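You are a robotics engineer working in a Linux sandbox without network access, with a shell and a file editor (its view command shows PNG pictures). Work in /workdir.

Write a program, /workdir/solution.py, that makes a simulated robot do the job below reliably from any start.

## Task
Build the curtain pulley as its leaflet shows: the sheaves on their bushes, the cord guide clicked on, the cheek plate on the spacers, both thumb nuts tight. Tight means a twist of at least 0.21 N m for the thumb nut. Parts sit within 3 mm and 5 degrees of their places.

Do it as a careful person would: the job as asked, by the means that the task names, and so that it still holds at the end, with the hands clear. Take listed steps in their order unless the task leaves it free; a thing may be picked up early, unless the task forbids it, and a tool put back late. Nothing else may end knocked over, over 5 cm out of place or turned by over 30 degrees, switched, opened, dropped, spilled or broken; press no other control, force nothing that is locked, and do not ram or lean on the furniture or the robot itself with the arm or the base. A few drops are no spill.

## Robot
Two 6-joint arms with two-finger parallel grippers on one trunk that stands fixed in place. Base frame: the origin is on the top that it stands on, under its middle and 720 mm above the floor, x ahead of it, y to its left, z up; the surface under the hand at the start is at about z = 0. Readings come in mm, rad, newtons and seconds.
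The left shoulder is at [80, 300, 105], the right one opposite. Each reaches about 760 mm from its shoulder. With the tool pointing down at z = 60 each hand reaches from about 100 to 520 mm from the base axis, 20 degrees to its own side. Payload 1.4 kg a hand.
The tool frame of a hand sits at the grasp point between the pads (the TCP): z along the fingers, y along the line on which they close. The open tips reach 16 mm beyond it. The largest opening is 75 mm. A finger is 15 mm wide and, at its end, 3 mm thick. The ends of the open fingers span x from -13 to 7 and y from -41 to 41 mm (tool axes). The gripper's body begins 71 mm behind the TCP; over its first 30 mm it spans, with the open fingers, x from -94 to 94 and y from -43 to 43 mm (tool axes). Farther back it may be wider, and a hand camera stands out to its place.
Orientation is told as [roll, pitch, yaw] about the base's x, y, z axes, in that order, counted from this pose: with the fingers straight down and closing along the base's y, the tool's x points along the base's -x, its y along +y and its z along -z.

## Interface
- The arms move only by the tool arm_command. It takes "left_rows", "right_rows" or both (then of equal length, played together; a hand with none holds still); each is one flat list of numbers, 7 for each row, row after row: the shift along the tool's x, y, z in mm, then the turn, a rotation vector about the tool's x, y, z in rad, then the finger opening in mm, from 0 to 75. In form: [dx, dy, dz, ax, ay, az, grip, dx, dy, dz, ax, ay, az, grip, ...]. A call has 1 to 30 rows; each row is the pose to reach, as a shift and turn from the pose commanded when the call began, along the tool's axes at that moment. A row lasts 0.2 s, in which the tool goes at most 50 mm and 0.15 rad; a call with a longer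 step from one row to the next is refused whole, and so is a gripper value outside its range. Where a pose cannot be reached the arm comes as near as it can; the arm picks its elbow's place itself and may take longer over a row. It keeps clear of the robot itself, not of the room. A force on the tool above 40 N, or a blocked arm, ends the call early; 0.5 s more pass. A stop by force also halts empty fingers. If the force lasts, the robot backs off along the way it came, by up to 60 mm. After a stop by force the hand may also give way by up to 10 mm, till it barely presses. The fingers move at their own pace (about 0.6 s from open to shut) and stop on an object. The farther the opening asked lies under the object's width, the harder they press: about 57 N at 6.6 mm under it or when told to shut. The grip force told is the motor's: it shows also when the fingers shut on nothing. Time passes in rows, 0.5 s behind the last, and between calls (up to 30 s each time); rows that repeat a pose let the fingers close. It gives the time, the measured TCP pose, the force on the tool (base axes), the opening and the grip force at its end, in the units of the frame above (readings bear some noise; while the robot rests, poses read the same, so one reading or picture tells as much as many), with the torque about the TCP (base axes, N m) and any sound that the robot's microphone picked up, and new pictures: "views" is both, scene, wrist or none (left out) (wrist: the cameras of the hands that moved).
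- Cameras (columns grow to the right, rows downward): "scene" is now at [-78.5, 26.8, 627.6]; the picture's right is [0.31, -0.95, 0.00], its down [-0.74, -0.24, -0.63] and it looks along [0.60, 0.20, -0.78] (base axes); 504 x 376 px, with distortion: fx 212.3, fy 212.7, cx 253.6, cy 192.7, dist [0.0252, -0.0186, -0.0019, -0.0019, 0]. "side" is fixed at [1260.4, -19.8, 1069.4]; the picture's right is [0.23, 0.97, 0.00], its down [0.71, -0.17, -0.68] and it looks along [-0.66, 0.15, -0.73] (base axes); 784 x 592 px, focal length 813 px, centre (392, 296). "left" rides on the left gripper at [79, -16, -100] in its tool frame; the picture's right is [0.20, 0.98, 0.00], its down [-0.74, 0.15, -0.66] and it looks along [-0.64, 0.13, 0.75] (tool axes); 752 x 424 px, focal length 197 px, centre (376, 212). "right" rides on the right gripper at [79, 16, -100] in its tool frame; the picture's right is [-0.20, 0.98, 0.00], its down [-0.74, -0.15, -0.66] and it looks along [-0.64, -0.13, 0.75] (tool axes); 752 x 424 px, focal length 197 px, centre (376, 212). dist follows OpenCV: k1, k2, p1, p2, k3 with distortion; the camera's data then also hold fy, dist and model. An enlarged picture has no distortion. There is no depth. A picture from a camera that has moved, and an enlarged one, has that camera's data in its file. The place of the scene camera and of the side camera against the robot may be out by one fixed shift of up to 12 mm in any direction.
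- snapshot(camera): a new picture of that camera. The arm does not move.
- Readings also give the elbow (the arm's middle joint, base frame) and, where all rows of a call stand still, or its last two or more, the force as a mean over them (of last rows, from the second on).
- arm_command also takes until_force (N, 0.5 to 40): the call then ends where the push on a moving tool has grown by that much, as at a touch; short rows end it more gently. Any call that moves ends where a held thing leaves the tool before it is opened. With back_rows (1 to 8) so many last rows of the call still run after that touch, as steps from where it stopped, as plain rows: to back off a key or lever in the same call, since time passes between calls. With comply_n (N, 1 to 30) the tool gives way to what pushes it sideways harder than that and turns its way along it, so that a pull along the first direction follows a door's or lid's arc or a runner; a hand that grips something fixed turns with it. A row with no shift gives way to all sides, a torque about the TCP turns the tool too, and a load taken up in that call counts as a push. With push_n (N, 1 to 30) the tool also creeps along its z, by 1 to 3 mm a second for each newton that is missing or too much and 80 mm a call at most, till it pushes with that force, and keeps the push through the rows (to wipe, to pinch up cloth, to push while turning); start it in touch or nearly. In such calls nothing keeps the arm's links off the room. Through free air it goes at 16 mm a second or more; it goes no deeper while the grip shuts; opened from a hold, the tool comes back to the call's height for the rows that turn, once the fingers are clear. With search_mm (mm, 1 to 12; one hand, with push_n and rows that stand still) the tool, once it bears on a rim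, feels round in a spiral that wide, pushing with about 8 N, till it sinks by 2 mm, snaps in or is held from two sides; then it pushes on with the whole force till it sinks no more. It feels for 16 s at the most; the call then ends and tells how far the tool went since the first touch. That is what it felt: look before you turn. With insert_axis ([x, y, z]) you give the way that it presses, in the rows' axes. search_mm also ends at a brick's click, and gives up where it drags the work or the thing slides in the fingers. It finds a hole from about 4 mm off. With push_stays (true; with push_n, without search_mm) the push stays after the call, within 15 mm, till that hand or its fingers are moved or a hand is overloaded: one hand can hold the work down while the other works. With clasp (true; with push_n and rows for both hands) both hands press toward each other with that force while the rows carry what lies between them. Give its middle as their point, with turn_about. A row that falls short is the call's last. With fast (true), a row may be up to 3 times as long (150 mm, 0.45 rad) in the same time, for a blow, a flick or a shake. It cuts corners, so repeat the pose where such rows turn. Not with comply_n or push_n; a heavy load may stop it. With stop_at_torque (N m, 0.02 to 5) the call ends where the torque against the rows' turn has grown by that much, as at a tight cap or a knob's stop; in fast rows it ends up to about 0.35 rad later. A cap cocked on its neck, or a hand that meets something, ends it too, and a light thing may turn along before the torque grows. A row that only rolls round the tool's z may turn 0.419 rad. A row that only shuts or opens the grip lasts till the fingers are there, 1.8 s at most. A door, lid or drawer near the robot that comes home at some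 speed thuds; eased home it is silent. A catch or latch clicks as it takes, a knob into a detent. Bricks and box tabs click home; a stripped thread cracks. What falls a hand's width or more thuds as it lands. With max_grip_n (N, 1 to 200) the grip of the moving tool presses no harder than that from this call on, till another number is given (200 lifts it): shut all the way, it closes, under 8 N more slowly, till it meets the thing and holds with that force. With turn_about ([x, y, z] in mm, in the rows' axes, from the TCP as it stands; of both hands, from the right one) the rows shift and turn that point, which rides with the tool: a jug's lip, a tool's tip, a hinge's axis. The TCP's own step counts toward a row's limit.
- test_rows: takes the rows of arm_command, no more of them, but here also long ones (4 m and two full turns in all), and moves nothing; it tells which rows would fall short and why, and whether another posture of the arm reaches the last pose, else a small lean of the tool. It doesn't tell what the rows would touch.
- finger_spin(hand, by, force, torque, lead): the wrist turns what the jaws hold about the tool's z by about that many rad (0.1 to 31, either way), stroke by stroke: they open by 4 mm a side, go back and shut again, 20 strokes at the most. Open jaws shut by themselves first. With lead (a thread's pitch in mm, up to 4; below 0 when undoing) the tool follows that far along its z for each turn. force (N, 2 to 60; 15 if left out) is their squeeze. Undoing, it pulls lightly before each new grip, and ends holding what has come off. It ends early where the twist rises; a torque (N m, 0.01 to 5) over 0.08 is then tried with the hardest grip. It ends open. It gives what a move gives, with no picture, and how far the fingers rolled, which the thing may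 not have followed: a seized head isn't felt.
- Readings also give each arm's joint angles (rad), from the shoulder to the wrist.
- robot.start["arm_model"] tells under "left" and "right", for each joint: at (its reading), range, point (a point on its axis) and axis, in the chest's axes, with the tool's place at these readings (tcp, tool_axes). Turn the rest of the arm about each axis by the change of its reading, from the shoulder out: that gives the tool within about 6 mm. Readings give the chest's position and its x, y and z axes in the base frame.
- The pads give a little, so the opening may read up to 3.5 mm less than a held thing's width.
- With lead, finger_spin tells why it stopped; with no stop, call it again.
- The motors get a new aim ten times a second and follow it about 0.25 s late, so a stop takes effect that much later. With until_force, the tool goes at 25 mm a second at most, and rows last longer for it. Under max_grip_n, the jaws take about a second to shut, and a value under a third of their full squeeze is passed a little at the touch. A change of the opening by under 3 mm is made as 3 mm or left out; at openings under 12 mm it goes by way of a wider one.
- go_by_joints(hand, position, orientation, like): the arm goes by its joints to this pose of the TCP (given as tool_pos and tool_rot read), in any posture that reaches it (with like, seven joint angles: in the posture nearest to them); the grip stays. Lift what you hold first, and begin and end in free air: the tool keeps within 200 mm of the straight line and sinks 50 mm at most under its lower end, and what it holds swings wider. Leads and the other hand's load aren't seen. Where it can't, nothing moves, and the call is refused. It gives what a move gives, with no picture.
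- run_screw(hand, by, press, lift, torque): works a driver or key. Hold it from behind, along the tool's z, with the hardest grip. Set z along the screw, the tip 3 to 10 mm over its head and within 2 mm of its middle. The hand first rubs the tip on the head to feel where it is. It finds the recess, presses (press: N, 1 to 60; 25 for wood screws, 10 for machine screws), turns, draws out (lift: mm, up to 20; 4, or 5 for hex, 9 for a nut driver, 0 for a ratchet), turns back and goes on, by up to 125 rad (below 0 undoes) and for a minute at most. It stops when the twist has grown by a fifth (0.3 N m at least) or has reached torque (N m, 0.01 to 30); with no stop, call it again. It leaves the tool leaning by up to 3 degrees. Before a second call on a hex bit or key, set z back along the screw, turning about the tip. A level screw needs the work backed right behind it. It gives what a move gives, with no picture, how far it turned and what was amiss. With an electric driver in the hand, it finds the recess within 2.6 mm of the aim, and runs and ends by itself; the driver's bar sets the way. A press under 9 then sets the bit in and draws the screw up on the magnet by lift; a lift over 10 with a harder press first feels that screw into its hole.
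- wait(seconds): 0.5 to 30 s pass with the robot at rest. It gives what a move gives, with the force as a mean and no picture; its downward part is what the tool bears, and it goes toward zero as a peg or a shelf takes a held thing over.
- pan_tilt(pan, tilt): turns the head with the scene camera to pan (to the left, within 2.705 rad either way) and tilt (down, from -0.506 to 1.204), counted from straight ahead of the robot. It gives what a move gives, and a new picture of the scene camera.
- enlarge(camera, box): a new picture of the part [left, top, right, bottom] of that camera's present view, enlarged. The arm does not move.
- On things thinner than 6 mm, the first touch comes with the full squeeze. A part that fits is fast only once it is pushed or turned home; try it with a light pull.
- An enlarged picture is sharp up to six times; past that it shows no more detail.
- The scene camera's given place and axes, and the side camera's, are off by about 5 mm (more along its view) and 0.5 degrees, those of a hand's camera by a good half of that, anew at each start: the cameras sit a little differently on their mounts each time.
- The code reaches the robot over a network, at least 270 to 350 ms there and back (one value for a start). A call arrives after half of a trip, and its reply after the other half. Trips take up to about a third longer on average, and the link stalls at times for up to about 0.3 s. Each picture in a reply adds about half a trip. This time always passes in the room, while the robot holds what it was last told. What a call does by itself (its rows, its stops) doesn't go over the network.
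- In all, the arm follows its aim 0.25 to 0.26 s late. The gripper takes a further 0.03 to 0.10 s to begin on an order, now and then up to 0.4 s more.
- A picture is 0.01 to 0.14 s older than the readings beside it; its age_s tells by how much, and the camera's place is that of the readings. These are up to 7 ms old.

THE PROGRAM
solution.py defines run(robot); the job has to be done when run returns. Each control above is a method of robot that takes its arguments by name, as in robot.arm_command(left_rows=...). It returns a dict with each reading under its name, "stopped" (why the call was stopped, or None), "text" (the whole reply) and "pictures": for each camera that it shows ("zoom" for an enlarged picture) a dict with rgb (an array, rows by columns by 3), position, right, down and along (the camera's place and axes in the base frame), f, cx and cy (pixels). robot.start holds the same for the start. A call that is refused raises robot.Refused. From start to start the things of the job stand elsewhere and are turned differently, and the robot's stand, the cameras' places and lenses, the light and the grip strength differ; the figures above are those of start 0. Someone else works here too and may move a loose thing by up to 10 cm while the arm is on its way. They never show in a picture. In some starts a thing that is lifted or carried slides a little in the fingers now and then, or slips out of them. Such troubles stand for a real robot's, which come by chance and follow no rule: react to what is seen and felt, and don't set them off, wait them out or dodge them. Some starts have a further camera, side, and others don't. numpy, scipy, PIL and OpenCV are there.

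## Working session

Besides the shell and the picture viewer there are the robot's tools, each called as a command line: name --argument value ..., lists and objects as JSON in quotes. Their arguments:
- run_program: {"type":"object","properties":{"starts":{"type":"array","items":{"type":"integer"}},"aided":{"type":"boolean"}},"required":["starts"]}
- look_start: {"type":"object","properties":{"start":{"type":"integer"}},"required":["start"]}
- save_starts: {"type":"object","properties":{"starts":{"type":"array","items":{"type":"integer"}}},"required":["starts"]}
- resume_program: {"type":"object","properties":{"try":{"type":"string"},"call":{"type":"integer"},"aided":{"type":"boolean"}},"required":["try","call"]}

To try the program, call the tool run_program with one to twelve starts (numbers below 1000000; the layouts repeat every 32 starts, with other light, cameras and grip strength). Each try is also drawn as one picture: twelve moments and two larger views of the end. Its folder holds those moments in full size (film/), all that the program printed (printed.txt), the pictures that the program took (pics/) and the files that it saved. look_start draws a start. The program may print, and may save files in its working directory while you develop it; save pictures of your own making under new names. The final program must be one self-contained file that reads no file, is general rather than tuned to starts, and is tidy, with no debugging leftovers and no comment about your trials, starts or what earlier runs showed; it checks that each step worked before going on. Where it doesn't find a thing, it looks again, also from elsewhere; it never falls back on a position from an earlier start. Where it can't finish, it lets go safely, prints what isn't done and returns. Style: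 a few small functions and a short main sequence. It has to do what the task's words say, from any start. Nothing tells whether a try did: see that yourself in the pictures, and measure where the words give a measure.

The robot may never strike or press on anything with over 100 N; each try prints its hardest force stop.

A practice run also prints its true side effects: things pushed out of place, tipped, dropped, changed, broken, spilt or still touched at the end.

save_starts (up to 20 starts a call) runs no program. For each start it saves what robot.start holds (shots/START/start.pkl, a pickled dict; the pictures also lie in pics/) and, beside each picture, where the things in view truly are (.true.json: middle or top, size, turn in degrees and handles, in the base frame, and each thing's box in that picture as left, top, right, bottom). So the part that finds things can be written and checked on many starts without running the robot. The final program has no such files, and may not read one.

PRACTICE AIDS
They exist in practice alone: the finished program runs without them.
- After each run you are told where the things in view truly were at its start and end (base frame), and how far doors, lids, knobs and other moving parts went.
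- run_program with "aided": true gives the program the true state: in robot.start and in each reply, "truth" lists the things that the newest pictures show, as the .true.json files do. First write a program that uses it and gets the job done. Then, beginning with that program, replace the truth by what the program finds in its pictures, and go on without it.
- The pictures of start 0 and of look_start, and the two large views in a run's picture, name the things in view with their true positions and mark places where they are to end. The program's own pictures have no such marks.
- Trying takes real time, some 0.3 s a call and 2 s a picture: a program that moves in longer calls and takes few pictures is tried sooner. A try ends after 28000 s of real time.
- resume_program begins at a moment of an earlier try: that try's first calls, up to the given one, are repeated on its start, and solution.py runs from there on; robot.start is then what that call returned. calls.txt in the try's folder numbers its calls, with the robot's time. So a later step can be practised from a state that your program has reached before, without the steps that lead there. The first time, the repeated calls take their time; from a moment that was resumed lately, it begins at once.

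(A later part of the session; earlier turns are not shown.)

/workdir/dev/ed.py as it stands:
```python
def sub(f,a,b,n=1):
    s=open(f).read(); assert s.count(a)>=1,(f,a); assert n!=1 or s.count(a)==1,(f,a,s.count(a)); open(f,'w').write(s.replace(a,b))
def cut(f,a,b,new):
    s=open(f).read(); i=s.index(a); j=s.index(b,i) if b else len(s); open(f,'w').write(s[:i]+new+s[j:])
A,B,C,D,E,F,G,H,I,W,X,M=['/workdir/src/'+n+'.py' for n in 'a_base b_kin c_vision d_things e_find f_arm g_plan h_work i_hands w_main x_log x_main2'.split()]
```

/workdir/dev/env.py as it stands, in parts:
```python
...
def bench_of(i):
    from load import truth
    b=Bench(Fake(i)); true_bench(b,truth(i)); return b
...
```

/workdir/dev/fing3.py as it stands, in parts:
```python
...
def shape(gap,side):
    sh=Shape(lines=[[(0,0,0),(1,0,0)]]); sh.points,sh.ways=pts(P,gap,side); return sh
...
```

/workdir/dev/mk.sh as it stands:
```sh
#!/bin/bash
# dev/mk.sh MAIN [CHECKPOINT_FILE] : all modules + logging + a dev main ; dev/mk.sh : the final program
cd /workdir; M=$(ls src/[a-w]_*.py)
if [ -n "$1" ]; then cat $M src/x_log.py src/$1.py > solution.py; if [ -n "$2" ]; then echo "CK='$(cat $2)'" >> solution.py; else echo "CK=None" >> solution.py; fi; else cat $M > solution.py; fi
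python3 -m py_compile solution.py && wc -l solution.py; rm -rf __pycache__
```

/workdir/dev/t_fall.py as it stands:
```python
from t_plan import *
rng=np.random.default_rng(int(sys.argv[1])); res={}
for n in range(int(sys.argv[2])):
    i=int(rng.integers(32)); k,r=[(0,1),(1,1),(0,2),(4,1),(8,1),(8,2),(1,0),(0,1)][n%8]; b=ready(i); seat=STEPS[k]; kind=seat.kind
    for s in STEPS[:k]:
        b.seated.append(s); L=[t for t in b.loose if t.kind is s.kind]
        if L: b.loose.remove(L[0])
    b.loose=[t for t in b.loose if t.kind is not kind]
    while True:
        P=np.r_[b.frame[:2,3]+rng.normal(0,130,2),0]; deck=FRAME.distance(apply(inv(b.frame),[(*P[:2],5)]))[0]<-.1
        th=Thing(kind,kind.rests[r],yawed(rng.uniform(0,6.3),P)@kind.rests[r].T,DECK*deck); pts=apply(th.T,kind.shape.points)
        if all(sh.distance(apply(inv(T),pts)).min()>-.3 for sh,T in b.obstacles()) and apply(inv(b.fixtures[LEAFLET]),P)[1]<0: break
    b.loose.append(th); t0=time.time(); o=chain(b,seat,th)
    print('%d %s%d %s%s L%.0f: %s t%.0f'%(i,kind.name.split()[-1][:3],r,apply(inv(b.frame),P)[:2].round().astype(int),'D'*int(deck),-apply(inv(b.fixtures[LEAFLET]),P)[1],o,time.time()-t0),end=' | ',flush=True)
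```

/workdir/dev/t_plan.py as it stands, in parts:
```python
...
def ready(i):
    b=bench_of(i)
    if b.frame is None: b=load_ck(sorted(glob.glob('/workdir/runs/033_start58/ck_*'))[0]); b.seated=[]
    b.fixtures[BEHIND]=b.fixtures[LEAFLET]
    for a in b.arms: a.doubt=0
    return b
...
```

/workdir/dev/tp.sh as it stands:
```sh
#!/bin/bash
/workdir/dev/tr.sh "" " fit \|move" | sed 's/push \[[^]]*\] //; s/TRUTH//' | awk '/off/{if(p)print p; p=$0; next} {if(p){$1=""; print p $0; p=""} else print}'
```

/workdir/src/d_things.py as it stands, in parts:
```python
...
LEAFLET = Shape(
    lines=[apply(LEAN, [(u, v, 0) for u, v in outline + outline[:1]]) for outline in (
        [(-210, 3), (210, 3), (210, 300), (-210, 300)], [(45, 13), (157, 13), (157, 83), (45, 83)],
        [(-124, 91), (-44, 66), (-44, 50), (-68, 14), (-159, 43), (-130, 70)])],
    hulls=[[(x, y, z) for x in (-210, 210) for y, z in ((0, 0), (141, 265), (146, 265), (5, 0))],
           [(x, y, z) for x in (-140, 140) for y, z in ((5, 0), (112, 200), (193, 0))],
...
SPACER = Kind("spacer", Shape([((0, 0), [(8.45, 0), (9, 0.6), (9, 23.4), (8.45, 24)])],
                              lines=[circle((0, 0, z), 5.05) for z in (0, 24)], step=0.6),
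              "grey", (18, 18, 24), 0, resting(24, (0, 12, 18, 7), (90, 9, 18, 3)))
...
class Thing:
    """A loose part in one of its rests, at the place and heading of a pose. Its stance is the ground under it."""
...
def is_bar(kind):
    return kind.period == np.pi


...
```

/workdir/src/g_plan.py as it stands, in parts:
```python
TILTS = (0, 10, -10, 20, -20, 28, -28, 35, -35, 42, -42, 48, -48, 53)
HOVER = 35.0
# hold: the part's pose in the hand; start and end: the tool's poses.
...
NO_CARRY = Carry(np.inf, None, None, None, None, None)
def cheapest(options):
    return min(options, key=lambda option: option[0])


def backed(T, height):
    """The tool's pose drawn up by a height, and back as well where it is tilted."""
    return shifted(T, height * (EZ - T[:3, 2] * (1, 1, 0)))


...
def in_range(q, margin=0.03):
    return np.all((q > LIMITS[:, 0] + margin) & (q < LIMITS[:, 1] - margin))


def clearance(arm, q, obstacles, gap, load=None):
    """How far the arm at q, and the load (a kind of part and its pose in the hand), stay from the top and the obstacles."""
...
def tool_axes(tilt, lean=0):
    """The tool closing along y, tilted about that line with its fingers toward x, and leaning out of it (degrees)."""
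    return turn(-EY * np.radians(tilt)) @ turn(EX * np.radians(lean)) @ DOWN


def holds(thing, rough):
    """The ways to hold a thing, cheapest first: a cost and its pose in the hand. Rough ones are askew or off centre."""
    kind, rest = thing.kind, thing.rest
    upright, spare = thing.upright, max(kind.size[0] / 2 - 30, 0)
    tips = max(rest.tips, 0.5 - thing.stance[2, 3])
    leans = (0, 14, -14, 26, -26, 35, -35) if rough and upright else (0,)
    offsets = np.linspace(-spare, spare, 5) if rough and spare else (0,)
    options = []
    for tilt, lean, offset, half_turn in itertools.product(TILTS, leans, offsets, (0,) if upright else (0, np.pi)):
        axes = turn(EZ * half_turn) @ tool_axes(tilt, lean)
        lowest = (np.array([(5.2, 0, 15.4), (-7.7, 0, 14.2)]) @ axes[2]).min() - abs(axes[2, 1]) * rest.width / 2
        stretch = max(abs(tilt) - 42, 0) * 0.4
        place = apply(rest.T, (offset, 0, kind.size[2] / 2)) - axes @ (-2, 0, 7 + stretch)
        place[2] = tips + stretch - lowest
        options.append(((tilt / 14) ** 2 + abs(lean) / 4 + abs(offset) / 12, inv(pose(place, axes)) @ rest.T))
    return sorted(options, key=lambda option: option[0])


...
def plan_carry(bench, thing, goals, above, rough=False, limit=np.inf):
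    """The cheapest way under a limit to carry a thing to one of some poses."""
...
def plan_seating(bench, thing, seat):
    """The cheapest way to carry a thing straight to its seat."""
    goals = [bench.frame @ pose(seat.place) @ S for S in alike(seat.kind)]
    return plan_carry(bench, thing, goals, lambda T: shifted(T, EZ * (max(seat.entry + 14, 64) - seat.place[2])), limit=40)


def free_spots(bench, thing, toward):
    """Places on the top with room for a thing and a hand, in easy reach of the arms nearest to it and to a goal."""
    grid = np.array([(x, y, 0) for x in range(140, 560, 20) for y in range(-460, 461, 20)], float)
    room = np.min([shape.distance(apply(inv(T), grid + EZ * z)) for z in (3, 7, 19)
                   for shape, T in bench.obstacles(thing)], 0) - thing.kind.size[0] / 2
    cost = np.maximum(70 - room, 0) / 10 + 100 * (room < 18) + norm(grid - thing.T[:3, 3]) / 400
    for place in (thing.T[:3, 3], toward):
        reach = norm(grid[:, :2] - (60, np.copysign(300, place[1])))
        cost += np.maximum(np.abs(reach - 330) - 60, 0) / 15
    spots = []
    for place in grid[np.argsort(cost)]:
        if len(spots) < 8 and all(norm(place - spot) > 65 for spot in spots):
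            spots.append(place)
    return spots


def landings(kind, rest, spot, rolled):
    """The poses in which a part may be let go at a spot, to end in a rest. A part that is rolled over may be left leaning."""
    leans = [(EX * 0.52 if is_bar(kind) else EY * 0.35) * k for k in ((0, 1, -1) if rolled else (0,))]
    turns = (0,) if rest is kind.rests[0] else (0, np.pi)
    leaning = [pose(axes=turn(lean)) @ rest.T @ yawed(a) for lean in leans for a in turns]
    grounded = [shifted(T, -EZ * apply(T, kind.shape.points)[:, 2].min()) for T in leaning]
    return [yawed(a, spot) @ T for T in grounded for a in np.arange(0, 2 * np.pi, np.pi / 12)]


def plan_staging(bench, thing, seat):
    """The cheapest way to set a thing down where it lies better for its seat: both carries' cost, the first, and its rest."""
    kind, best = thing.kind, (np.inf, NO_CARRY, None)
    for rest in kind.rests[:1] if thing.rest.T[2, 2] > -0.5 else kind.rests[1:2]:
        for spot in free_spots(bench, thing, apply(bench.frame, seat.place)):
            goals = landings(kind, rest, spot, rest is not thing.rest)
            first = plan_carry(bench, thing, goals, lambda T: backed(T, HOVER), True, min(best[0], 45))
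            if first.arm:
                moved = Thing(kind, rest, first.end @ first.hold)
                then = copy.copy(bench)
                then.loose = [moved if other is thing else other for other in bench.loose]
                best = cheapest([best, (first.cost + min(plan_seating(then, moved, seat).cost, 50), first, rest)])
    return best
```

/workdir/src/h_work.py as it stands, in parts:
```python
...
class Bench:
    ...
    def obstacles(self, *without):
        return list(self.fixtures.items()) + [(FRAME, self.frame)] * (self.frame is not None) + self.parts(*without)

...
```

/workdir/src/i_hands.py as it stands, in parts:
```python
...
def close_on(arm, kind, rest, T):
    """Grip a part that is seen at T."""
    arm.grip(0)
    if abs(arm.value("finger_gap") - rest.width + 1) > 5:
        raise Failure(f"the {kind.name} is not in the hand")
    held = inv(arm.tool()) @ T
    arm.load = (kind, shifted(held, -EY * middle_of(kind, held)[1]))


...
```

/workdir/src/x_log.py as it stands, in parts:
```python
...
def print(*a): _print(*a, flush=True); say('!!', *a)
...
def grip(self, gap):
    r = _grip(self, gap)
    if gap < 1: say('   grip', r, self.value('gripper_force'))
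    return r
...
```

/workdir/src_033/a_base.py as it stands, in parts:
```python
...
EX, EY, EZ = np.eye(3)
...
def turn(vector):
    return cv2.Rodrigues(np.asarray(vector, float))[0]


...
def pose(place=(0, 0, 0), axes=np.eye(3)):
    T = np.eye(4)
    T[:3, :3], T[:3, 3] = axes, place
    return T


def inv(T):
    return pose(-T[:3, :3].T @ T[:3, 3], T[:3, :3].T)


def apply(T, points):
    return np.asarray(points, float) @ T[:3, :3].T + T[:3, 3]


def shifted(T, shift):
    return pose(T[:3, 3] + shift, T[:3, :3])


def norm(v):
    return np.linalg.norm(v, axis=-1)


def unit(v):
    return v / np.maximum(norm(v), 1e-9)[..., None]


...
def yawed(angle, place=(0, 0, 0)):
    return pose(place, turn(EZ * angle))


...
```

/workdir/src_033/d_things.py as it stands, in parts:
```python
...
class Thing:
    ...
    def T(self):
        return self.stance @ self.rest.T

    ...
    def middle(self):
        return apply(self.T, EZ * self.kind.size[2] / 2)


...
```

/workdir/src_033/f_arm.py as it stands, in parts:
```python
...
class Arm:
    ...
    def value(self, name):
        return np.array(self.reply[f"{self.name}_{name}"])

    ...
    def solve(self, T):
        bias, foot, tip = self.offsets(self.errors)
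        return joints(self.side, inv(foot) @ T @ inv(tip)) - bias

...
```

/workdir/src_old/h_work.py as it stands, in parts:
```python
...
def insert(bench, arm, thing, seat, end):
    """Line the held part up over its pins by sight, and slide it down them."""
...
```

```bash
cd /workdir && cat src/x_log.py src/x_main2.py; nproc; free -g
```

```text
# ---- development only ----
import pickle, time, os, sys, traceback
np.set_printoptions(precision=2, suppress=True, linewidth=220)
LOG, FITS, SHOT = [], [], [0]
NAMES = {id(k.shape): k.name for k in (BUSH, RED, SPACER, GUIDE, PLATE, NUT)}; NAMES[id(FRAME)] = 'frame'; NAMES[id(LEAFLET)] = 'leaflet'
TRUE = {'bronze bush':BUSH,'red sheave wheel':RED,'white sheave wheel':WHITE,'spacer sleeve':SPACER,'cord guide':GUIDE,'cheek plate':PLATE,'thumb nut':NUT}
CLOCK = [0]
_print = print
def print(*a): _print(*a, flush=True); say('!!', *a)
TRACE = open('trace.txt', 'w')
def say(*a): _print('%6.1f' % CLOCK[0], *a, flush=True, file=TRACE)
def vec(D): return np.r_[D[:3, 3], np.degrees(turn_of(D))]
def shot(view, shape, T, others, score, tag):
    im = view.rgb[:, :, ::-1].copy(); _, px, _ = view.outline(shape, T, others)
    if im.shape[1] < 376: k = 2; im = cv2.resize(im, None, fx=2, fy=2, interpolation=cv2.INTER_CUBIC)
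    else: k = 1
    for u in (px + .5) * k - .5: cv2.circle(im, (int(round(u[0] * 4)), int(round(u[1] * 4))), 2, (0, 255, 0), -1, cv2.LINE_8, 2)
    SHOT[0] += 1; cv2.imwrite('f%03d_%s_%02.0f.jpg' % (SHOT[0], tag.replace(' ', ''), score * 100), im, [1, 88]); return SHOT[0]
DEPTH = [0]
def logged(name):
    f = globals()[name]
    def g(views, shape, T, *a, **k):
        DEPTH[0] += 1
        try: r = f(views, shape, T, *a, **k)
        finally: DEPTH[0] -= 1
        if DEPTH[0] == 0:
            V = views if isinstance(views, list) else [views]; T0 = T[0] if isinstance(T, list) else T
            others = k.get('others', a[1] if name == 'refine' and len(a) > 1 else a[2] if name == 'best_fit' and len(a) > 2 else ())
            if name == 'polish': others = a[1]
            tag = NAMES.get(id(shape), 'hand')
            if name != 'polish' and tag not in ('hand', 'frame'): return r
            n = [shot(v, shape, r[0], others, r[1], tag) for v in V[:1]]
            say('   fit', tag, n, '%.2f' % r[1], vec(inv(T0) @ r[0]))
        return r
    globals()[name] = g
logged('refine'); logged('best_fit'); logged('polish')
def quiet(name):
    f = globals()[name]
    def g(*a, **k):
        DEPTH[0] += 1
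        try: return f(*a, **k)
        finally: DEPTH[0] -= 1
    globals()[name] = g
def traced(name):
    f = globals()[name]
    def g(*a, **k):
        say(name, *[x.name if isinstance(x, (Arm, Kind)) else x.kind.name if isinstance(x, Thing) else (x.kind.name, x.place) if isinstance(x, Seat) else round(x, 2) if isinstance(x, (int, float)) else '' for x in a]); t = time.process_time()
        r = f(*a, **k)
        if isinstance(r, (float, bool, np.bool_)) or time.process_time() - t > 8: say(' ', name, '->', r if isinstance(r, (float, bool, np.bool_)) else '', 'cpu %.0f' % (time.process_time() - t))
        return r
    globals()[name] = g
_move, _follow, _grip = Arm.move, Arm.follow, Arm.grip
def move(self, T, within=None, **k):
    r = _move(self, T, within, **k); D = self.tool()
    say('   move', T[:3, 3].round(1), 'off', (D[:3, 3] - T[:3, 3]).round(1), np.degrees(turn_of(D[:3, :3] @ T[:3, :3].T)).round(1), 'F', self.value('contact_force'), 'gap', self.value('finger_gap')); return r
def follow(self, *a, **k):
    r = _follow(self, *a, **k); CLOCK[0] = self.reply['clock']
    if r: say('   STOPPED', r[:70])
    LOG.append((self.side, joints(self.side, self.aim), self.angles(), self.value('contact_force'), self.value('ft_torque')))
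    if 'push_n' in k: say('   PUSH', self.tool()[:3, 3], self.value('contact_force'), self.reply['text'].split('clock')[0][:400])
    for line in self.reply['text'].split('\n'):
        if any(w in line for w in ('sound', 'heard', 'short')): say('   TEXT', line[:200])
    return r
def grip(self, gap):
    r = _grip(self, gap)
    if gap < 1: say('   grip', r, self.value('gripper_force'))
    return r
_push = Arm.push
def push(self, *P, **k):
    r = _push(self, *P, **k); D = self.tool(); T = P[-1]
    say('   push', T[:3, 3].round(1), 'off', (D[:3, 3] - T[:3, 3]).round(1), np.degrees(turn_of(D[:3, :3] @ T[:3, :3].T)).round(1), 'F', np.max(k.get('force', 0)), self.value('contact_force'), 'T', self.value('ft_torque')); return r
Arm.move, Arm.follow, Arm.grip, Arm.push = move, follow, grip, push
def true_bench(bench, truth):
    bench.loose = []
    for t in truth:
        T = yawed(np.radians(t['yaw']), np.array(t['centre']) * (1, 1, 0))
        if t['name'] in TRUE:
            k = TRUE[t['name']]; bench.loose.append(Thing(k, k.rests[int(t['tilt'] > 45)], T @ k.rests[int(t['tilt'] > 45)].T, t['foot_top_z'][0]))
        elif t['name'] == 'pulley frame': bench.frame = T @ pose((0, 1, 0))
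        elif t['name'] == 'batten rest': bench.fixtures[REST] = T
        elif 'curtain' in t['name']: bench.fixtures[LEAFLET] = T @ pose((0, -96.5, 0))
import io, base64, zlib
class Counted:
    def __init__(s, robot, n=0): s._r, s.n, s.start, s.Refused = robot, n, robot.start, robot.Refused
    def __getattr__(s, name):
        f = getattr(s._r, name)
        def g(*a, **k):
            r = f(*a, **k); s.n += 1
            if 'clock' in r: CLOCK[0] = r['clock']
            return r
        return g
STATIC = dict(FRAME=FRAME, LEAFLET=LEAFLET, REST=REST, MAST=MAST, BEHIND=BEHIND, **{k.name: k for k in TRUE.values()}, **{'s' + k.name: k.shape for k in TRUE.values()}, **{'seat%d' % i: s for i, s in enumerate(STEPS)}, **{'r%d' % i + k.name: r for k in TRUE.values() for i, r in enumerate(k.rests)})
class Pk(pickle.Pickler):
    def persistent_id(s, o):
        if isinstance(o, Counted): return 'robot'
        if isinstance(o, View): return None
        for n, v in STATIC.items():
            if v is o: return n
def state_of(o): return {k: v for k, v in o.__dict__.items()}
def checkpoint(bench, tag):
    arms = [dict(a.__dict__, heard='', lens=dict(f=a.lens.f, centre=a.lens.centre, size=a.lens.size), reply={k: v for k, v in a.reply.items() if k not in ('pictures', 'truth', 'arm_model')}) for a in bench.arms]
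    d = dict({k: v for k, v in bench.__dict__.items() if k not in ('arms', 'loose')}, arms=arms, loose=[t.__dict__ for t in bench.loose], n=bench.robot.n)
    b = io.BytesIO(); Pk(b).dump(d); open('ck_%03d_%s.txt' % (bench.robot.n, tag.replace(' ', '')), 'wb').write(base64.b64encode(zlib.compress(b.getvalue())))
    say('CHECKPOINT', bench.robot.n, tag)
def restore(robot, text):
    class Un(pickle.Unpickler):
        def persistent_load(s, n): return robot if n == 'robot' else STATIC[n]
    def make(c, d): o = c.__new__(c); o.__dict__.update(d); return o
    d = Un(io.BytesIO(zlib.decompress(base64.b64decode(text)))).load(); robot.n = d.pop('n')
    d['arms'] = [make(Arm, dict(a, lens=make(View, a['lens']))) for a in d['arms']]; d['loose'] = [Thing(t['kind'], t['rest'], t['stance'] @ t['rest'].T, t['stance'][2, 3]) for t in d['loose']]
    for a in d['arms']: a.aim = a.reading()
    return make(Bench, d)
def tell(arm, *names):
    t = arm.robot.snapshot(camera=arm.name).get('truth', [])
    for x in t:
        if any(n in x['name'] for n in names): say('   TRUTH', x['name'], x['centre'], 'yaw', x['yaw'], 'tilt', x['tilt'], x['foot_top_z'], {k: v for k, v in x.items() if k not in ('name', 'centre', 'yaw', 'tilt', 'foot_top_z', 'box', 'size')})
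def outside(robot, place, radius, tag, camera='side'):
    if camera not in robot.start['pictures'] and camera != 'scene': camera = 'scene'
    v = View(robot.snapshot(camera=camera)['pictures'][camera]); c = v.project(np.array(place, float)); h = max(radius * v.f / norm(place - v.camera[:3, 3]), v.size[1] / 12)
    p = robot.enlarge(camera=camera, box=[int(a) for a in (c[0] - h * 1.33, c[1] - h, c[0] + h * 1.33, c[1] + h)])['pictures']['zoom']
    SHOT[0] += 1; cv2.imwrite('f%03d_out_%s.jpg' % (SHOT[0], tag), p['rgb'][:, :, ::-1])

_sight, _see_seated = sight, see_seated
def sight(bench, arm, seat):
    G, h = _sight(bench, arm, seat); D = inv(G) @ arm.tool() @ arm.load[1]
    say('  sight', D[:3, 3].round(1), 'tilt', np.degrees(turn_of(D)).round(1)); return G, h
def see_seated(bench, arm, seat):
    P, T = _see_seated(bench, arm, seat)
    if T is None: say('  seated NONE'); return P, T
    D = inv(P) @ T; say('  seated', D[:3, 3].round(1), 'tilt', np.degrees(D[:2, 2]).round(1)); return P, T
LIMIT=99
for n in ('find_frame','find_leaflet','find_parts','place_leaflet'): quiet(n)
for n in ('tune','pick','enter','work_down','tighten','set_down','explore','survey','put_aside','come_over','turn_over'): traced(n)
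_take_in,_do_step,_run,_tune,_twist,_pick=take_in,do_step,run,tune,twist,pick
def take_in(bench,view,others,*a):
    _take_in(bench,view,others,*a); SHOT[0]+=1; im=view.rgb[:,:,::-1].copy()
    pickle.dump((cv2.imencode('.png',view.rgb)[1],view.f,view.centre,view.camera),open('view%03d.pkl'%SHOT[0],'wb'))
    for sh,T in bench.obstacles():
        for u in view.outline(sh,T)[1]: cv2.circle(im,(int(u[0]),int(u[1])),1,(0,255,0),-1)
    cv2.imwrite('f%03d_survey.jpg'%SHOT[0],im)
    say('found',[(t.kind.name.split()[-1][:3],[r is t.rest for r in t.kind.rests].index(True),*map(int,t.middle)) for t in bench.loose],'frame',bench.frame[:2,3],'MISSING',[k.name for k in bench.missing()])
def tune(bench,arm): _tune(bench,arm); say('errors',arm.errors*np.repeat([100,100,1,100,1,100],3), vec(inv(arm.told_mount)@arm.mount))
def twist(*a):
    r=_twist(*a); say('  twisted',r[0],'%.2f'%r[1]); return r
def pick(bench,c): say('plan %s %.0f t%.0f'%(c.arm.name[0],c.cost,np.degrees(np.arccos(-c.start[2,2])))); return _pick(bench,c)
def do_step(bench,seat):
    if seat in bench.seated: return
    if len(bench.seated)>=LIMIT: raise Failure("limit")
    if bench.frame is not None: checkpoint(bench,seat.kind.name)
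    _do_step(bench,seat)
def run(robot):
    global Bench
    robot=Counted(robot)
    if CK: b=restore(robot,CK); Bench=lambda r:b
    try: _run(robot)
    except Exception: print(traceback.format_exc()[-1500:])
    say('END',robot.n)
2
               total        used        free      shared  buff/cache   available
Mem:               3           0           3           0           0           3
Swap:              0           0           0
```

```bash
cd /workdir/dev && cat > /tmp/e1.py <<'EOF'
import sys; sys.path.insert(0,'/workdir/dev')
from ed import *
cut(G,'def landings(',None,'''def landings(kind, rest, spot, rolled):
    """The poses in which a part may be let go at a spot, to end in a rest. A part that is rolled over may be left leaning.

    A round part is laid on its side only with its top toward an arm, from where it can be stood up.
    """
    leans = [(EX * 0.52 if is_bar(kind) else EY * 0.35) * k for k in ((0, 1, -1) if rolled else (0,))]
    turns = (0,) if rest is kind.rests[0] else (0, np.pi)
    leaning = [pose(axes=turn(lean)) @ rest.T @ yawed(a) for lean in leans for a in turns]
    grounded = [shifted(T, -EZ * apply(T, kind.shape.points)[:, 2].min()) for T in leaning]
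    poses = [yawed(a, spot) @ T for T in grounded for a in np.arange(0, 2 * np.pi, np.pi / 12)]
    return [T for T in poses if is_bar(kind) or abs(rest.T[2, 2]) > 0.99 or T[:3, 2] @ unit(foot_near(spot) - spot) > -0.1]


def plan_staging(bench, thing, seat):
    """The cheapest way to set a thing down where it lies better for its seat: both carries' cost, the first, and its rest."""
    kind, best = thing.kind, (np.inf, NO_CARRY, None)
    for rest in kind.rests[int(thing.rest.T[2, 2] < -0.5):2]:
        for spot in free_spots(bench, thing, apply(bench.frame, seat.place)):
            goals = landings(kind, rest, spot, rest is not thing.rest)
            first = plan_carry(bench, thing, goals, lambda T: backed(T, HOVER), True, min(best[0], 45))
            if first.arm:
                moved = Thing(kind, rest, first.end @ first.hold)
                then = copy.copy(bench)
                then.loose = [moved if other is thing else other for other in bench.loose]
                best = cheapest([best, (first.cost + min(plan_seating(then, moved, seat).cost, 50), first, rest)])
        if best[1].arm or thing.upright:
            break
    return best
''')
sub(G,'''        reach = norm(grid[:, :2] - (60, np.copysign(300, place[1])))
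        cost += np.maximum(np.abs(reach - 330) - 60, 0) / 15
''','''        cost += np.maximum(np.abs(norm(grid - foot_near(place)) - 330) - 60, 0) / 15
''')
sub(G,'def free_spots(','''def foot_near(place):
    return np.array([60, np.copysign(300, place[1]), 0])


def free_spots(''')
EOF
python3 /tmp/e1.py && (timeout 560 python3 t_fall.py 1 24 > /tmp/o1.txt & timeout 560 python3 t_fall.py 2 24 > /tmp/o2.txt; wait; cat /tmp/o1.txt; echo; cat /tmp/o2.txt)
```

```text
15 bus1 [-43 107] L68: XXXinf t0 | 16 bus1 [-124   42] L166: XXXinf t0 | 8 bus2 [-78 -63]D L273: <l2><r10>l1 t3 | 13 spa1 [99 45]D L124: XXXinf t0 | 0 nut1 [ -94 -144] L340: <l1><l5>l4 t4 | 24 nut2 [ 246 -352] L535: <l8><r5>l4 t9 | 29 bus0 [137 -68] L274: r1 t0 | 8 bus1 [-86  84] L127: XXXinf t0 | 27 bus1 [-14  22]D L164: <l5><r11>r1 t4 | 14 bus1 [  9 -89] L262: <r25>r1 t1 | 18 bus2 [-5 12]D L147: <r2><l10>r1 t3 | 16 spa1 [-136  -27] L235: <l4><l4>l1 t3 | 27 nut1 [65 95] L86: <r9><l5>l4 t3 | 6 nut2 [  14 -183] L347: <r7><r5>l3 t6 | 9 bus0 [ 24 -34]D L230: l2 t0 | 15 bus1 [ 144 -128] L292: <l10>l1 t2 | 15 bus1 [-99  31]D L147: <l6><r10>l1 t3 | 6 bus1 [-136  -89] L269: <l2><r10>l1 t3 | 25 bus2 [-33  98] L89: <r3><r9>r1 t5 | 13 spa1 [168 104] L66: <r1><l5>l1 t4 | 2 nut1 [  29 -191] L394: <l4>l3 t2 | 21 nut2 [-124  -37] L247: <l9><r5>l3 t12 | 16 bus0 [ 10 -16]D L228: l2 t0 | 0 bus1 [29 90] L97: <l1><r7>l1 t3 | 
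26 bus1 [ 86 -10]D L207: <l6><r22>l1 t5 | 8 bus1 [-37 101] L107: <r7><r10>r1 t3 | 9 bus2 [59  2]D L195: <l2><r10>l1 t4 | 17 spa1 [ 44 -67]D L252: <l18>l1 t2 | 10 nut1 [-102 -131] L315: <l5>l3 t2 | 11 nut2 [ 225 -213] L390: <r4><l5>l3 t6 | 30 bus0 [-140   17] L184: r3 t0 | 6 bus1 [-45  -7]D L178: <l13>l1 t1 | 25 bus1 [  55 -147] L335: <r7>r1 t2 | 18 bus1 [-126  -73] L227: <r27>r1 t1 | 1 bus2 [-147 -243] L427: <l1><r10>r1 t4 | 6 spa1 [ 116 -145] L298: <r5>l1 t1 | 14 nut1 [-309  130] L96: <l3><r5>r4 t4 | 12 nut2 [97 45]D L137: <l10><l5>l4 t14 | 15 bus0 [ 14 -23]D L195: l1 t0 | 5 bus1 [-10 156] L57: <l4><r11>l1 t4 | 26 bus1 [  24 -112] L312: <l10>l1 t1 | 24 bus1 [ 115 -163] L339: <r0><r9>r1 t2 | 31 bus2 [-72  92] L70: <l4><l7>l1 t6 | 17 spa1 [ 97 -56]D L243: <l6><l5>l1 t4 | 27 nut1 [ 88 -91] L270: <l27>l4 t2 | 4 nut2 [  34 -204] L396: <r4><l5>l4 t6 | 14 bus0 [124 126] L32: r1 t0 | 30 bus1 [-218 -126] L330: <l9>l1 t2 | 
```

```bash
cd /workdir/dev && cat > t_l9.py <<'EOF'
from t_plan import *
i=int(sys.argv[1]); b=ready(i)
th=max([t for t in b.loose if t.kind is SPACER],key=lambda t:norm(t.middle-foot_near(t.middle)))
print(th.middle, norm((th.middle-foot_near(th.middle))[:2]), apply(inv(b.fixtures[LEAFLET]),th.middle))
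rng=np.random.default_rng(0); out=[]
arm=b.arms[1 if th.middle[1]>0 else 0]; obs=b.obstacles(th)
for n in range(40000):
    tilt,lean,yaw=rng.uniform(-60,60),rng.uniform(-60,60),rng.uniform(0,2*np.pi)
    axes=tool_axes(tilt,lean); tips=rng.uniform(2,16); dz=rng.uniform(7,13)
    lowest = (np.array([(5.2, 0, 15.4), (-7.7, 0, 14.2)]) @ axes[2]).min() - abs(axes[2, 1]) * 9
    place=np.array([0,0,12.])-axes@(-2,0,dz); place[2]=tips-lowest
    T=yawed(yaw,th.stance[:3,3])@pose(place,axes); q=arm.solve(T)
    if not in_range(q,0.0): continue
    r=clearance(arm,q,obs,30)
    out.append((r,tilt,lean,tips,dz,q[2],q[5],np.degrees(np.arccos(-T[2,2])),clearance(arm,q,[],30)))
out=np.array(out); print(len(out)); 
if len(out):
  print(out[np.argsort(-out[:,0])[:8]].round(1)); ok=out[out[:,0]>1]; print(ok[np.argsort(np.abs(ok[:,2]))[:8]].round(1))
EOF
python3 t_l9.py 9; python3 - <<'EOF'
import sys; sys.path.insert(0,'/workdir/dev')
from t_plan import *
for i in (9,41):
    b=bench_of(i); print(i,[t.middle.round() for t in b.loose if t.kind is SPACER], b.fixtures[LEAFLET][:2,3], b.frame[:2,3])
EOF
```

```text
[744. 159.  12.] 698.3817007911935 [-246.702   62.617   12.   ]
1869
[[ 14.9  -3.4 -59.3  14.   11.    0.7  -1.3  59.4  14.9]
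 [ 13.6  -8.1 -54.4  11.6  12.9   0.4  -1.4  54.8  13.6]
 [ 12.6   0.3 -57.    9.8   9.9   0.7  -1.3  57.   12.6]
 [ 12.1  -0.4 -56.4  15.2   7.3   0.7  -1.3  56.5  18. ]
 [ 11.9  10.8 -53.3  10.2  11.6   0.6  -1.1  54.   13.7]
 [ 11.7  17.1 -59.7   8.6  10.4   0.5  -0.9  61.1  11.7]
 [ 11.2   6.5 -56.1  13.2   7.9   0.8  -1.2  56.3  16.3]
 [  9.7 -11.9 -59.1  15.2   8.9   0.8  -1.5  59.9  13.6]]
[[  3.4 -35.1 -42.1  15.2  10.8   0.8  -2.   52.6   4.1]
 [  2.9 -31.6 -43.9  10.6  10.6   0.5  -1.9  52.1   2.9]
 [  3.2 -18.3 -44.   14.   12.1   0.6  -1.7  47.   17.8]
 [  3.  -26.3 -44.8   3.7  11.6   0.6  -1.8  50.5   3. ]
 [  2.5 -21.2 -45.5   3.4  10.7   0.6  -1.7  49.1   5.7]
 [  1.8  44.2 -46.    6.6  11.6   0.4  -0.3  60.1   6.4]
 [  1.6  43.6 -46.   11.1   9.3   0.4  -0.3  59.8  12.3]
 [  1.2 -24.3 -46.8  10.8  12.2   0.9  -1.9  51.4  10.6]]
9 [array([438., 406.,  12.]), array([744., 159.,  12.])] [527.584  25.035] [374.707 148.293]
41 [array([438., 406.,  12.]), array([744., 159.,  12.])] [527.584  25.035] [374.707 148.293]
```

View /workdir/shots/9/pics/000_scene.png

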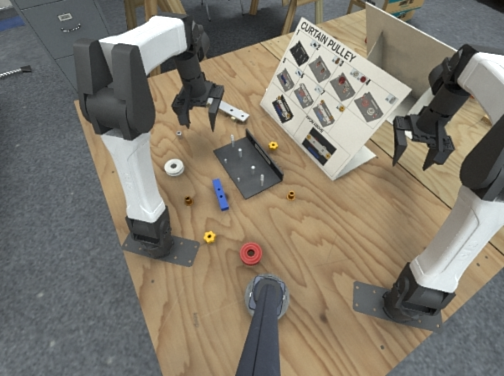

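```bash
cd /workdir/dev && cat > /tmp/e1.py <<'EOF'
import sys; sys.path.insert(0,'/workdir/dev')
from ed import *
sub(G,'(0, 14, -14, 26, -26, 35, -35) if rough and upright','LEANS if rough and upright')
sub(G,'HOVER = 35.0','LEANS = (0, 14, -14, 26, -26, 35, -35, 48, -48)\nHOVER = 35.0')
sub(G,'(tilt / 14) ** 2 + abs(lean) / 4 + abs(offset) / 12','(tilt / 14) ** 2 + abs(lean) / 4 + (lean / 26) ** 4 + abs(offset) / 12')
sub(I,'''    arm.grip(0)
    if abs(arm.value("finger_gap") - rest.width + 1) > 5:''','''    if not -6 < arm.grip(0) - rest.width < 12:''')
EOF
python3 /tmp/e1.py && (timeout 560 python3 t_plan.py 9 3 0 1 2 4 5 6 7 8 10 11 12 13 14 15 > /tmp/o1.txt & timeout 560 python3 t_plan.py $(seq 16 31) > /tmp/o2.txt; wait; cat /tmp/o1.txt /tmp/o2.txt)
```

```text
9 l1 l1 l4 l4 l2 <l30>l1 <l1>l1 <l7>l1 l4 [l25/0] l4 [l25/0] t9
3 r3 l7 r5 l5 r5 <r34>r2 <r1>r3 <r19>r2 r7 [r13/35] r4 [r25/0] t8
0 l1 l2 l8 l5 l2 l3 <r1>l1 l13 l4 [l25/0] l3 [l25/0] t4
1 r1 r1 r4 l5 l2 r1 <r1>r1 l1 l4 [l25/0] r4 [r25/0] t3
2 l1 l1 l4 l4 l1 l2 <l3>l1 l5 l4 [l25/0] l4 [r25/0] t4
4 r1 r1 r4 r4 l2 l3 <r3>r1 l2 l4 [l25/0] r4 [r25/0] t3
5 r1 r3 r4 r5 l2 l3 <r3>r1 l3 l4 [l25/0] r3 [r25/0] t3
6 l1 l1 l4 l4 l1 l2 <l1>l1 l5 l3 [l25/0] l3 [l25/0] t4
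7 r1 r1 r4 l5 l2 l3 <r1>r1 l2 l4 [l25/0] r3 [r25/0] t4
8 r1 l3 l4 l5 l2 r3 <r1>r1 l2 l4 [l25/0] r3 [r25/0] t3
10 l1 r2 r5 r4 l1 l2 <l3>l0 l1 l3 [l25/0] r4 [r25/0] t3
11 r1 r1 r4 r4 l1 l2 <r3>r1 l1 l3 [l25/0] r3 [r25/0] t4
12 l1 r3 l4 l4 l2 l2 <r1>l1 l7 l4 [l25/0] l3 [l25/0] t3
13 l1 l1 l4 l4 l1 l1 <r3>l1 l2 l3 [l25/0] l3 [l25/0] t4
14 r1 r1 r4 l7 l2 r3 <r2>r1 l5 l4 [r25/0] r4 [r25/0] t3
15 l1 l1 <r2>l4 l4 l1 l1 <l2>l1 l1 l3 [l25/0] l4 [l25/0] t5
16 l1 r1 l4 l4 l1 l2 <r4>l1 l4 l4 [l25/0] r4 [r25/0] t4
17 l1 l1 l4 l4 l1 l1 <l1>l1 l3 l3 [l25/0] l4 [l25/0] t4
18 r1 r1 r4 l5 r2 l5 <r1>r1 l1 r4 [r25/0] r7 [r25/0] t4
19 r1 r1 r4 l5 l2 r2 <r1>r1 l1 l4 [l25/0] r5 [r25/0] t3
20 l1 r1 r4 r5 l2 l3 <r1>r1 l1 l4 [l25/0] r3 [r25/0] t4
21 l1 l1 l4 l4 l1 l1 <r2>l1 l2 l3 [l25/0] r5 [r25/0] t5
22 l1 l1 l5 l4 l2 l16 <l1>l1 l7 l4 [l25/0] l3 [l25/0] t5
23 r1 r1 r4 r4 r2 r2 <r1>r1 l5 l4 [r25/0] r3 [r25/0] t3
24 r1 r1 r4 r4 l2 l3 <r3>r0 l2 l4 [l25/0] r3 [r25/0] t3
25 r1 r1 r4 r4 r2 r3 <r1>r1 r4 l4 [r25/0] r3 [r25/0] t3
26 l1 none l4 l4 l1 l2 <l1>l1 l5 l4 [l25/0] l5 [l25/0] t4
27 l1 r1 r4 l5 l2 r3 <r1>r0 l1 l4 [l25/0] r3 [r25/0] t3
28 l1 l1 l7 l4 l2 l3 <r2>l1 l5 l4 [l25/0] l3 [l25/0] t4
29 l1 r3 l4 l4 l2 l2 <l1>l1 l3 l3 [l25/0] l3 [r25/0] t4
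30 l1 r3 r4 l5 l2 l3 <r2>r1 l1 l4 [l25/0] r3 [r25/0] t4
31 l1 l1 l9 l4 l1 l1 <r2>l1 l3 l4 [l25/0] l14 [r25/0] t7
```

```bash
cd /workdir && cp -r src src_034 && dev/mk.sh x_main2
```

```text
1675 solution.py
```

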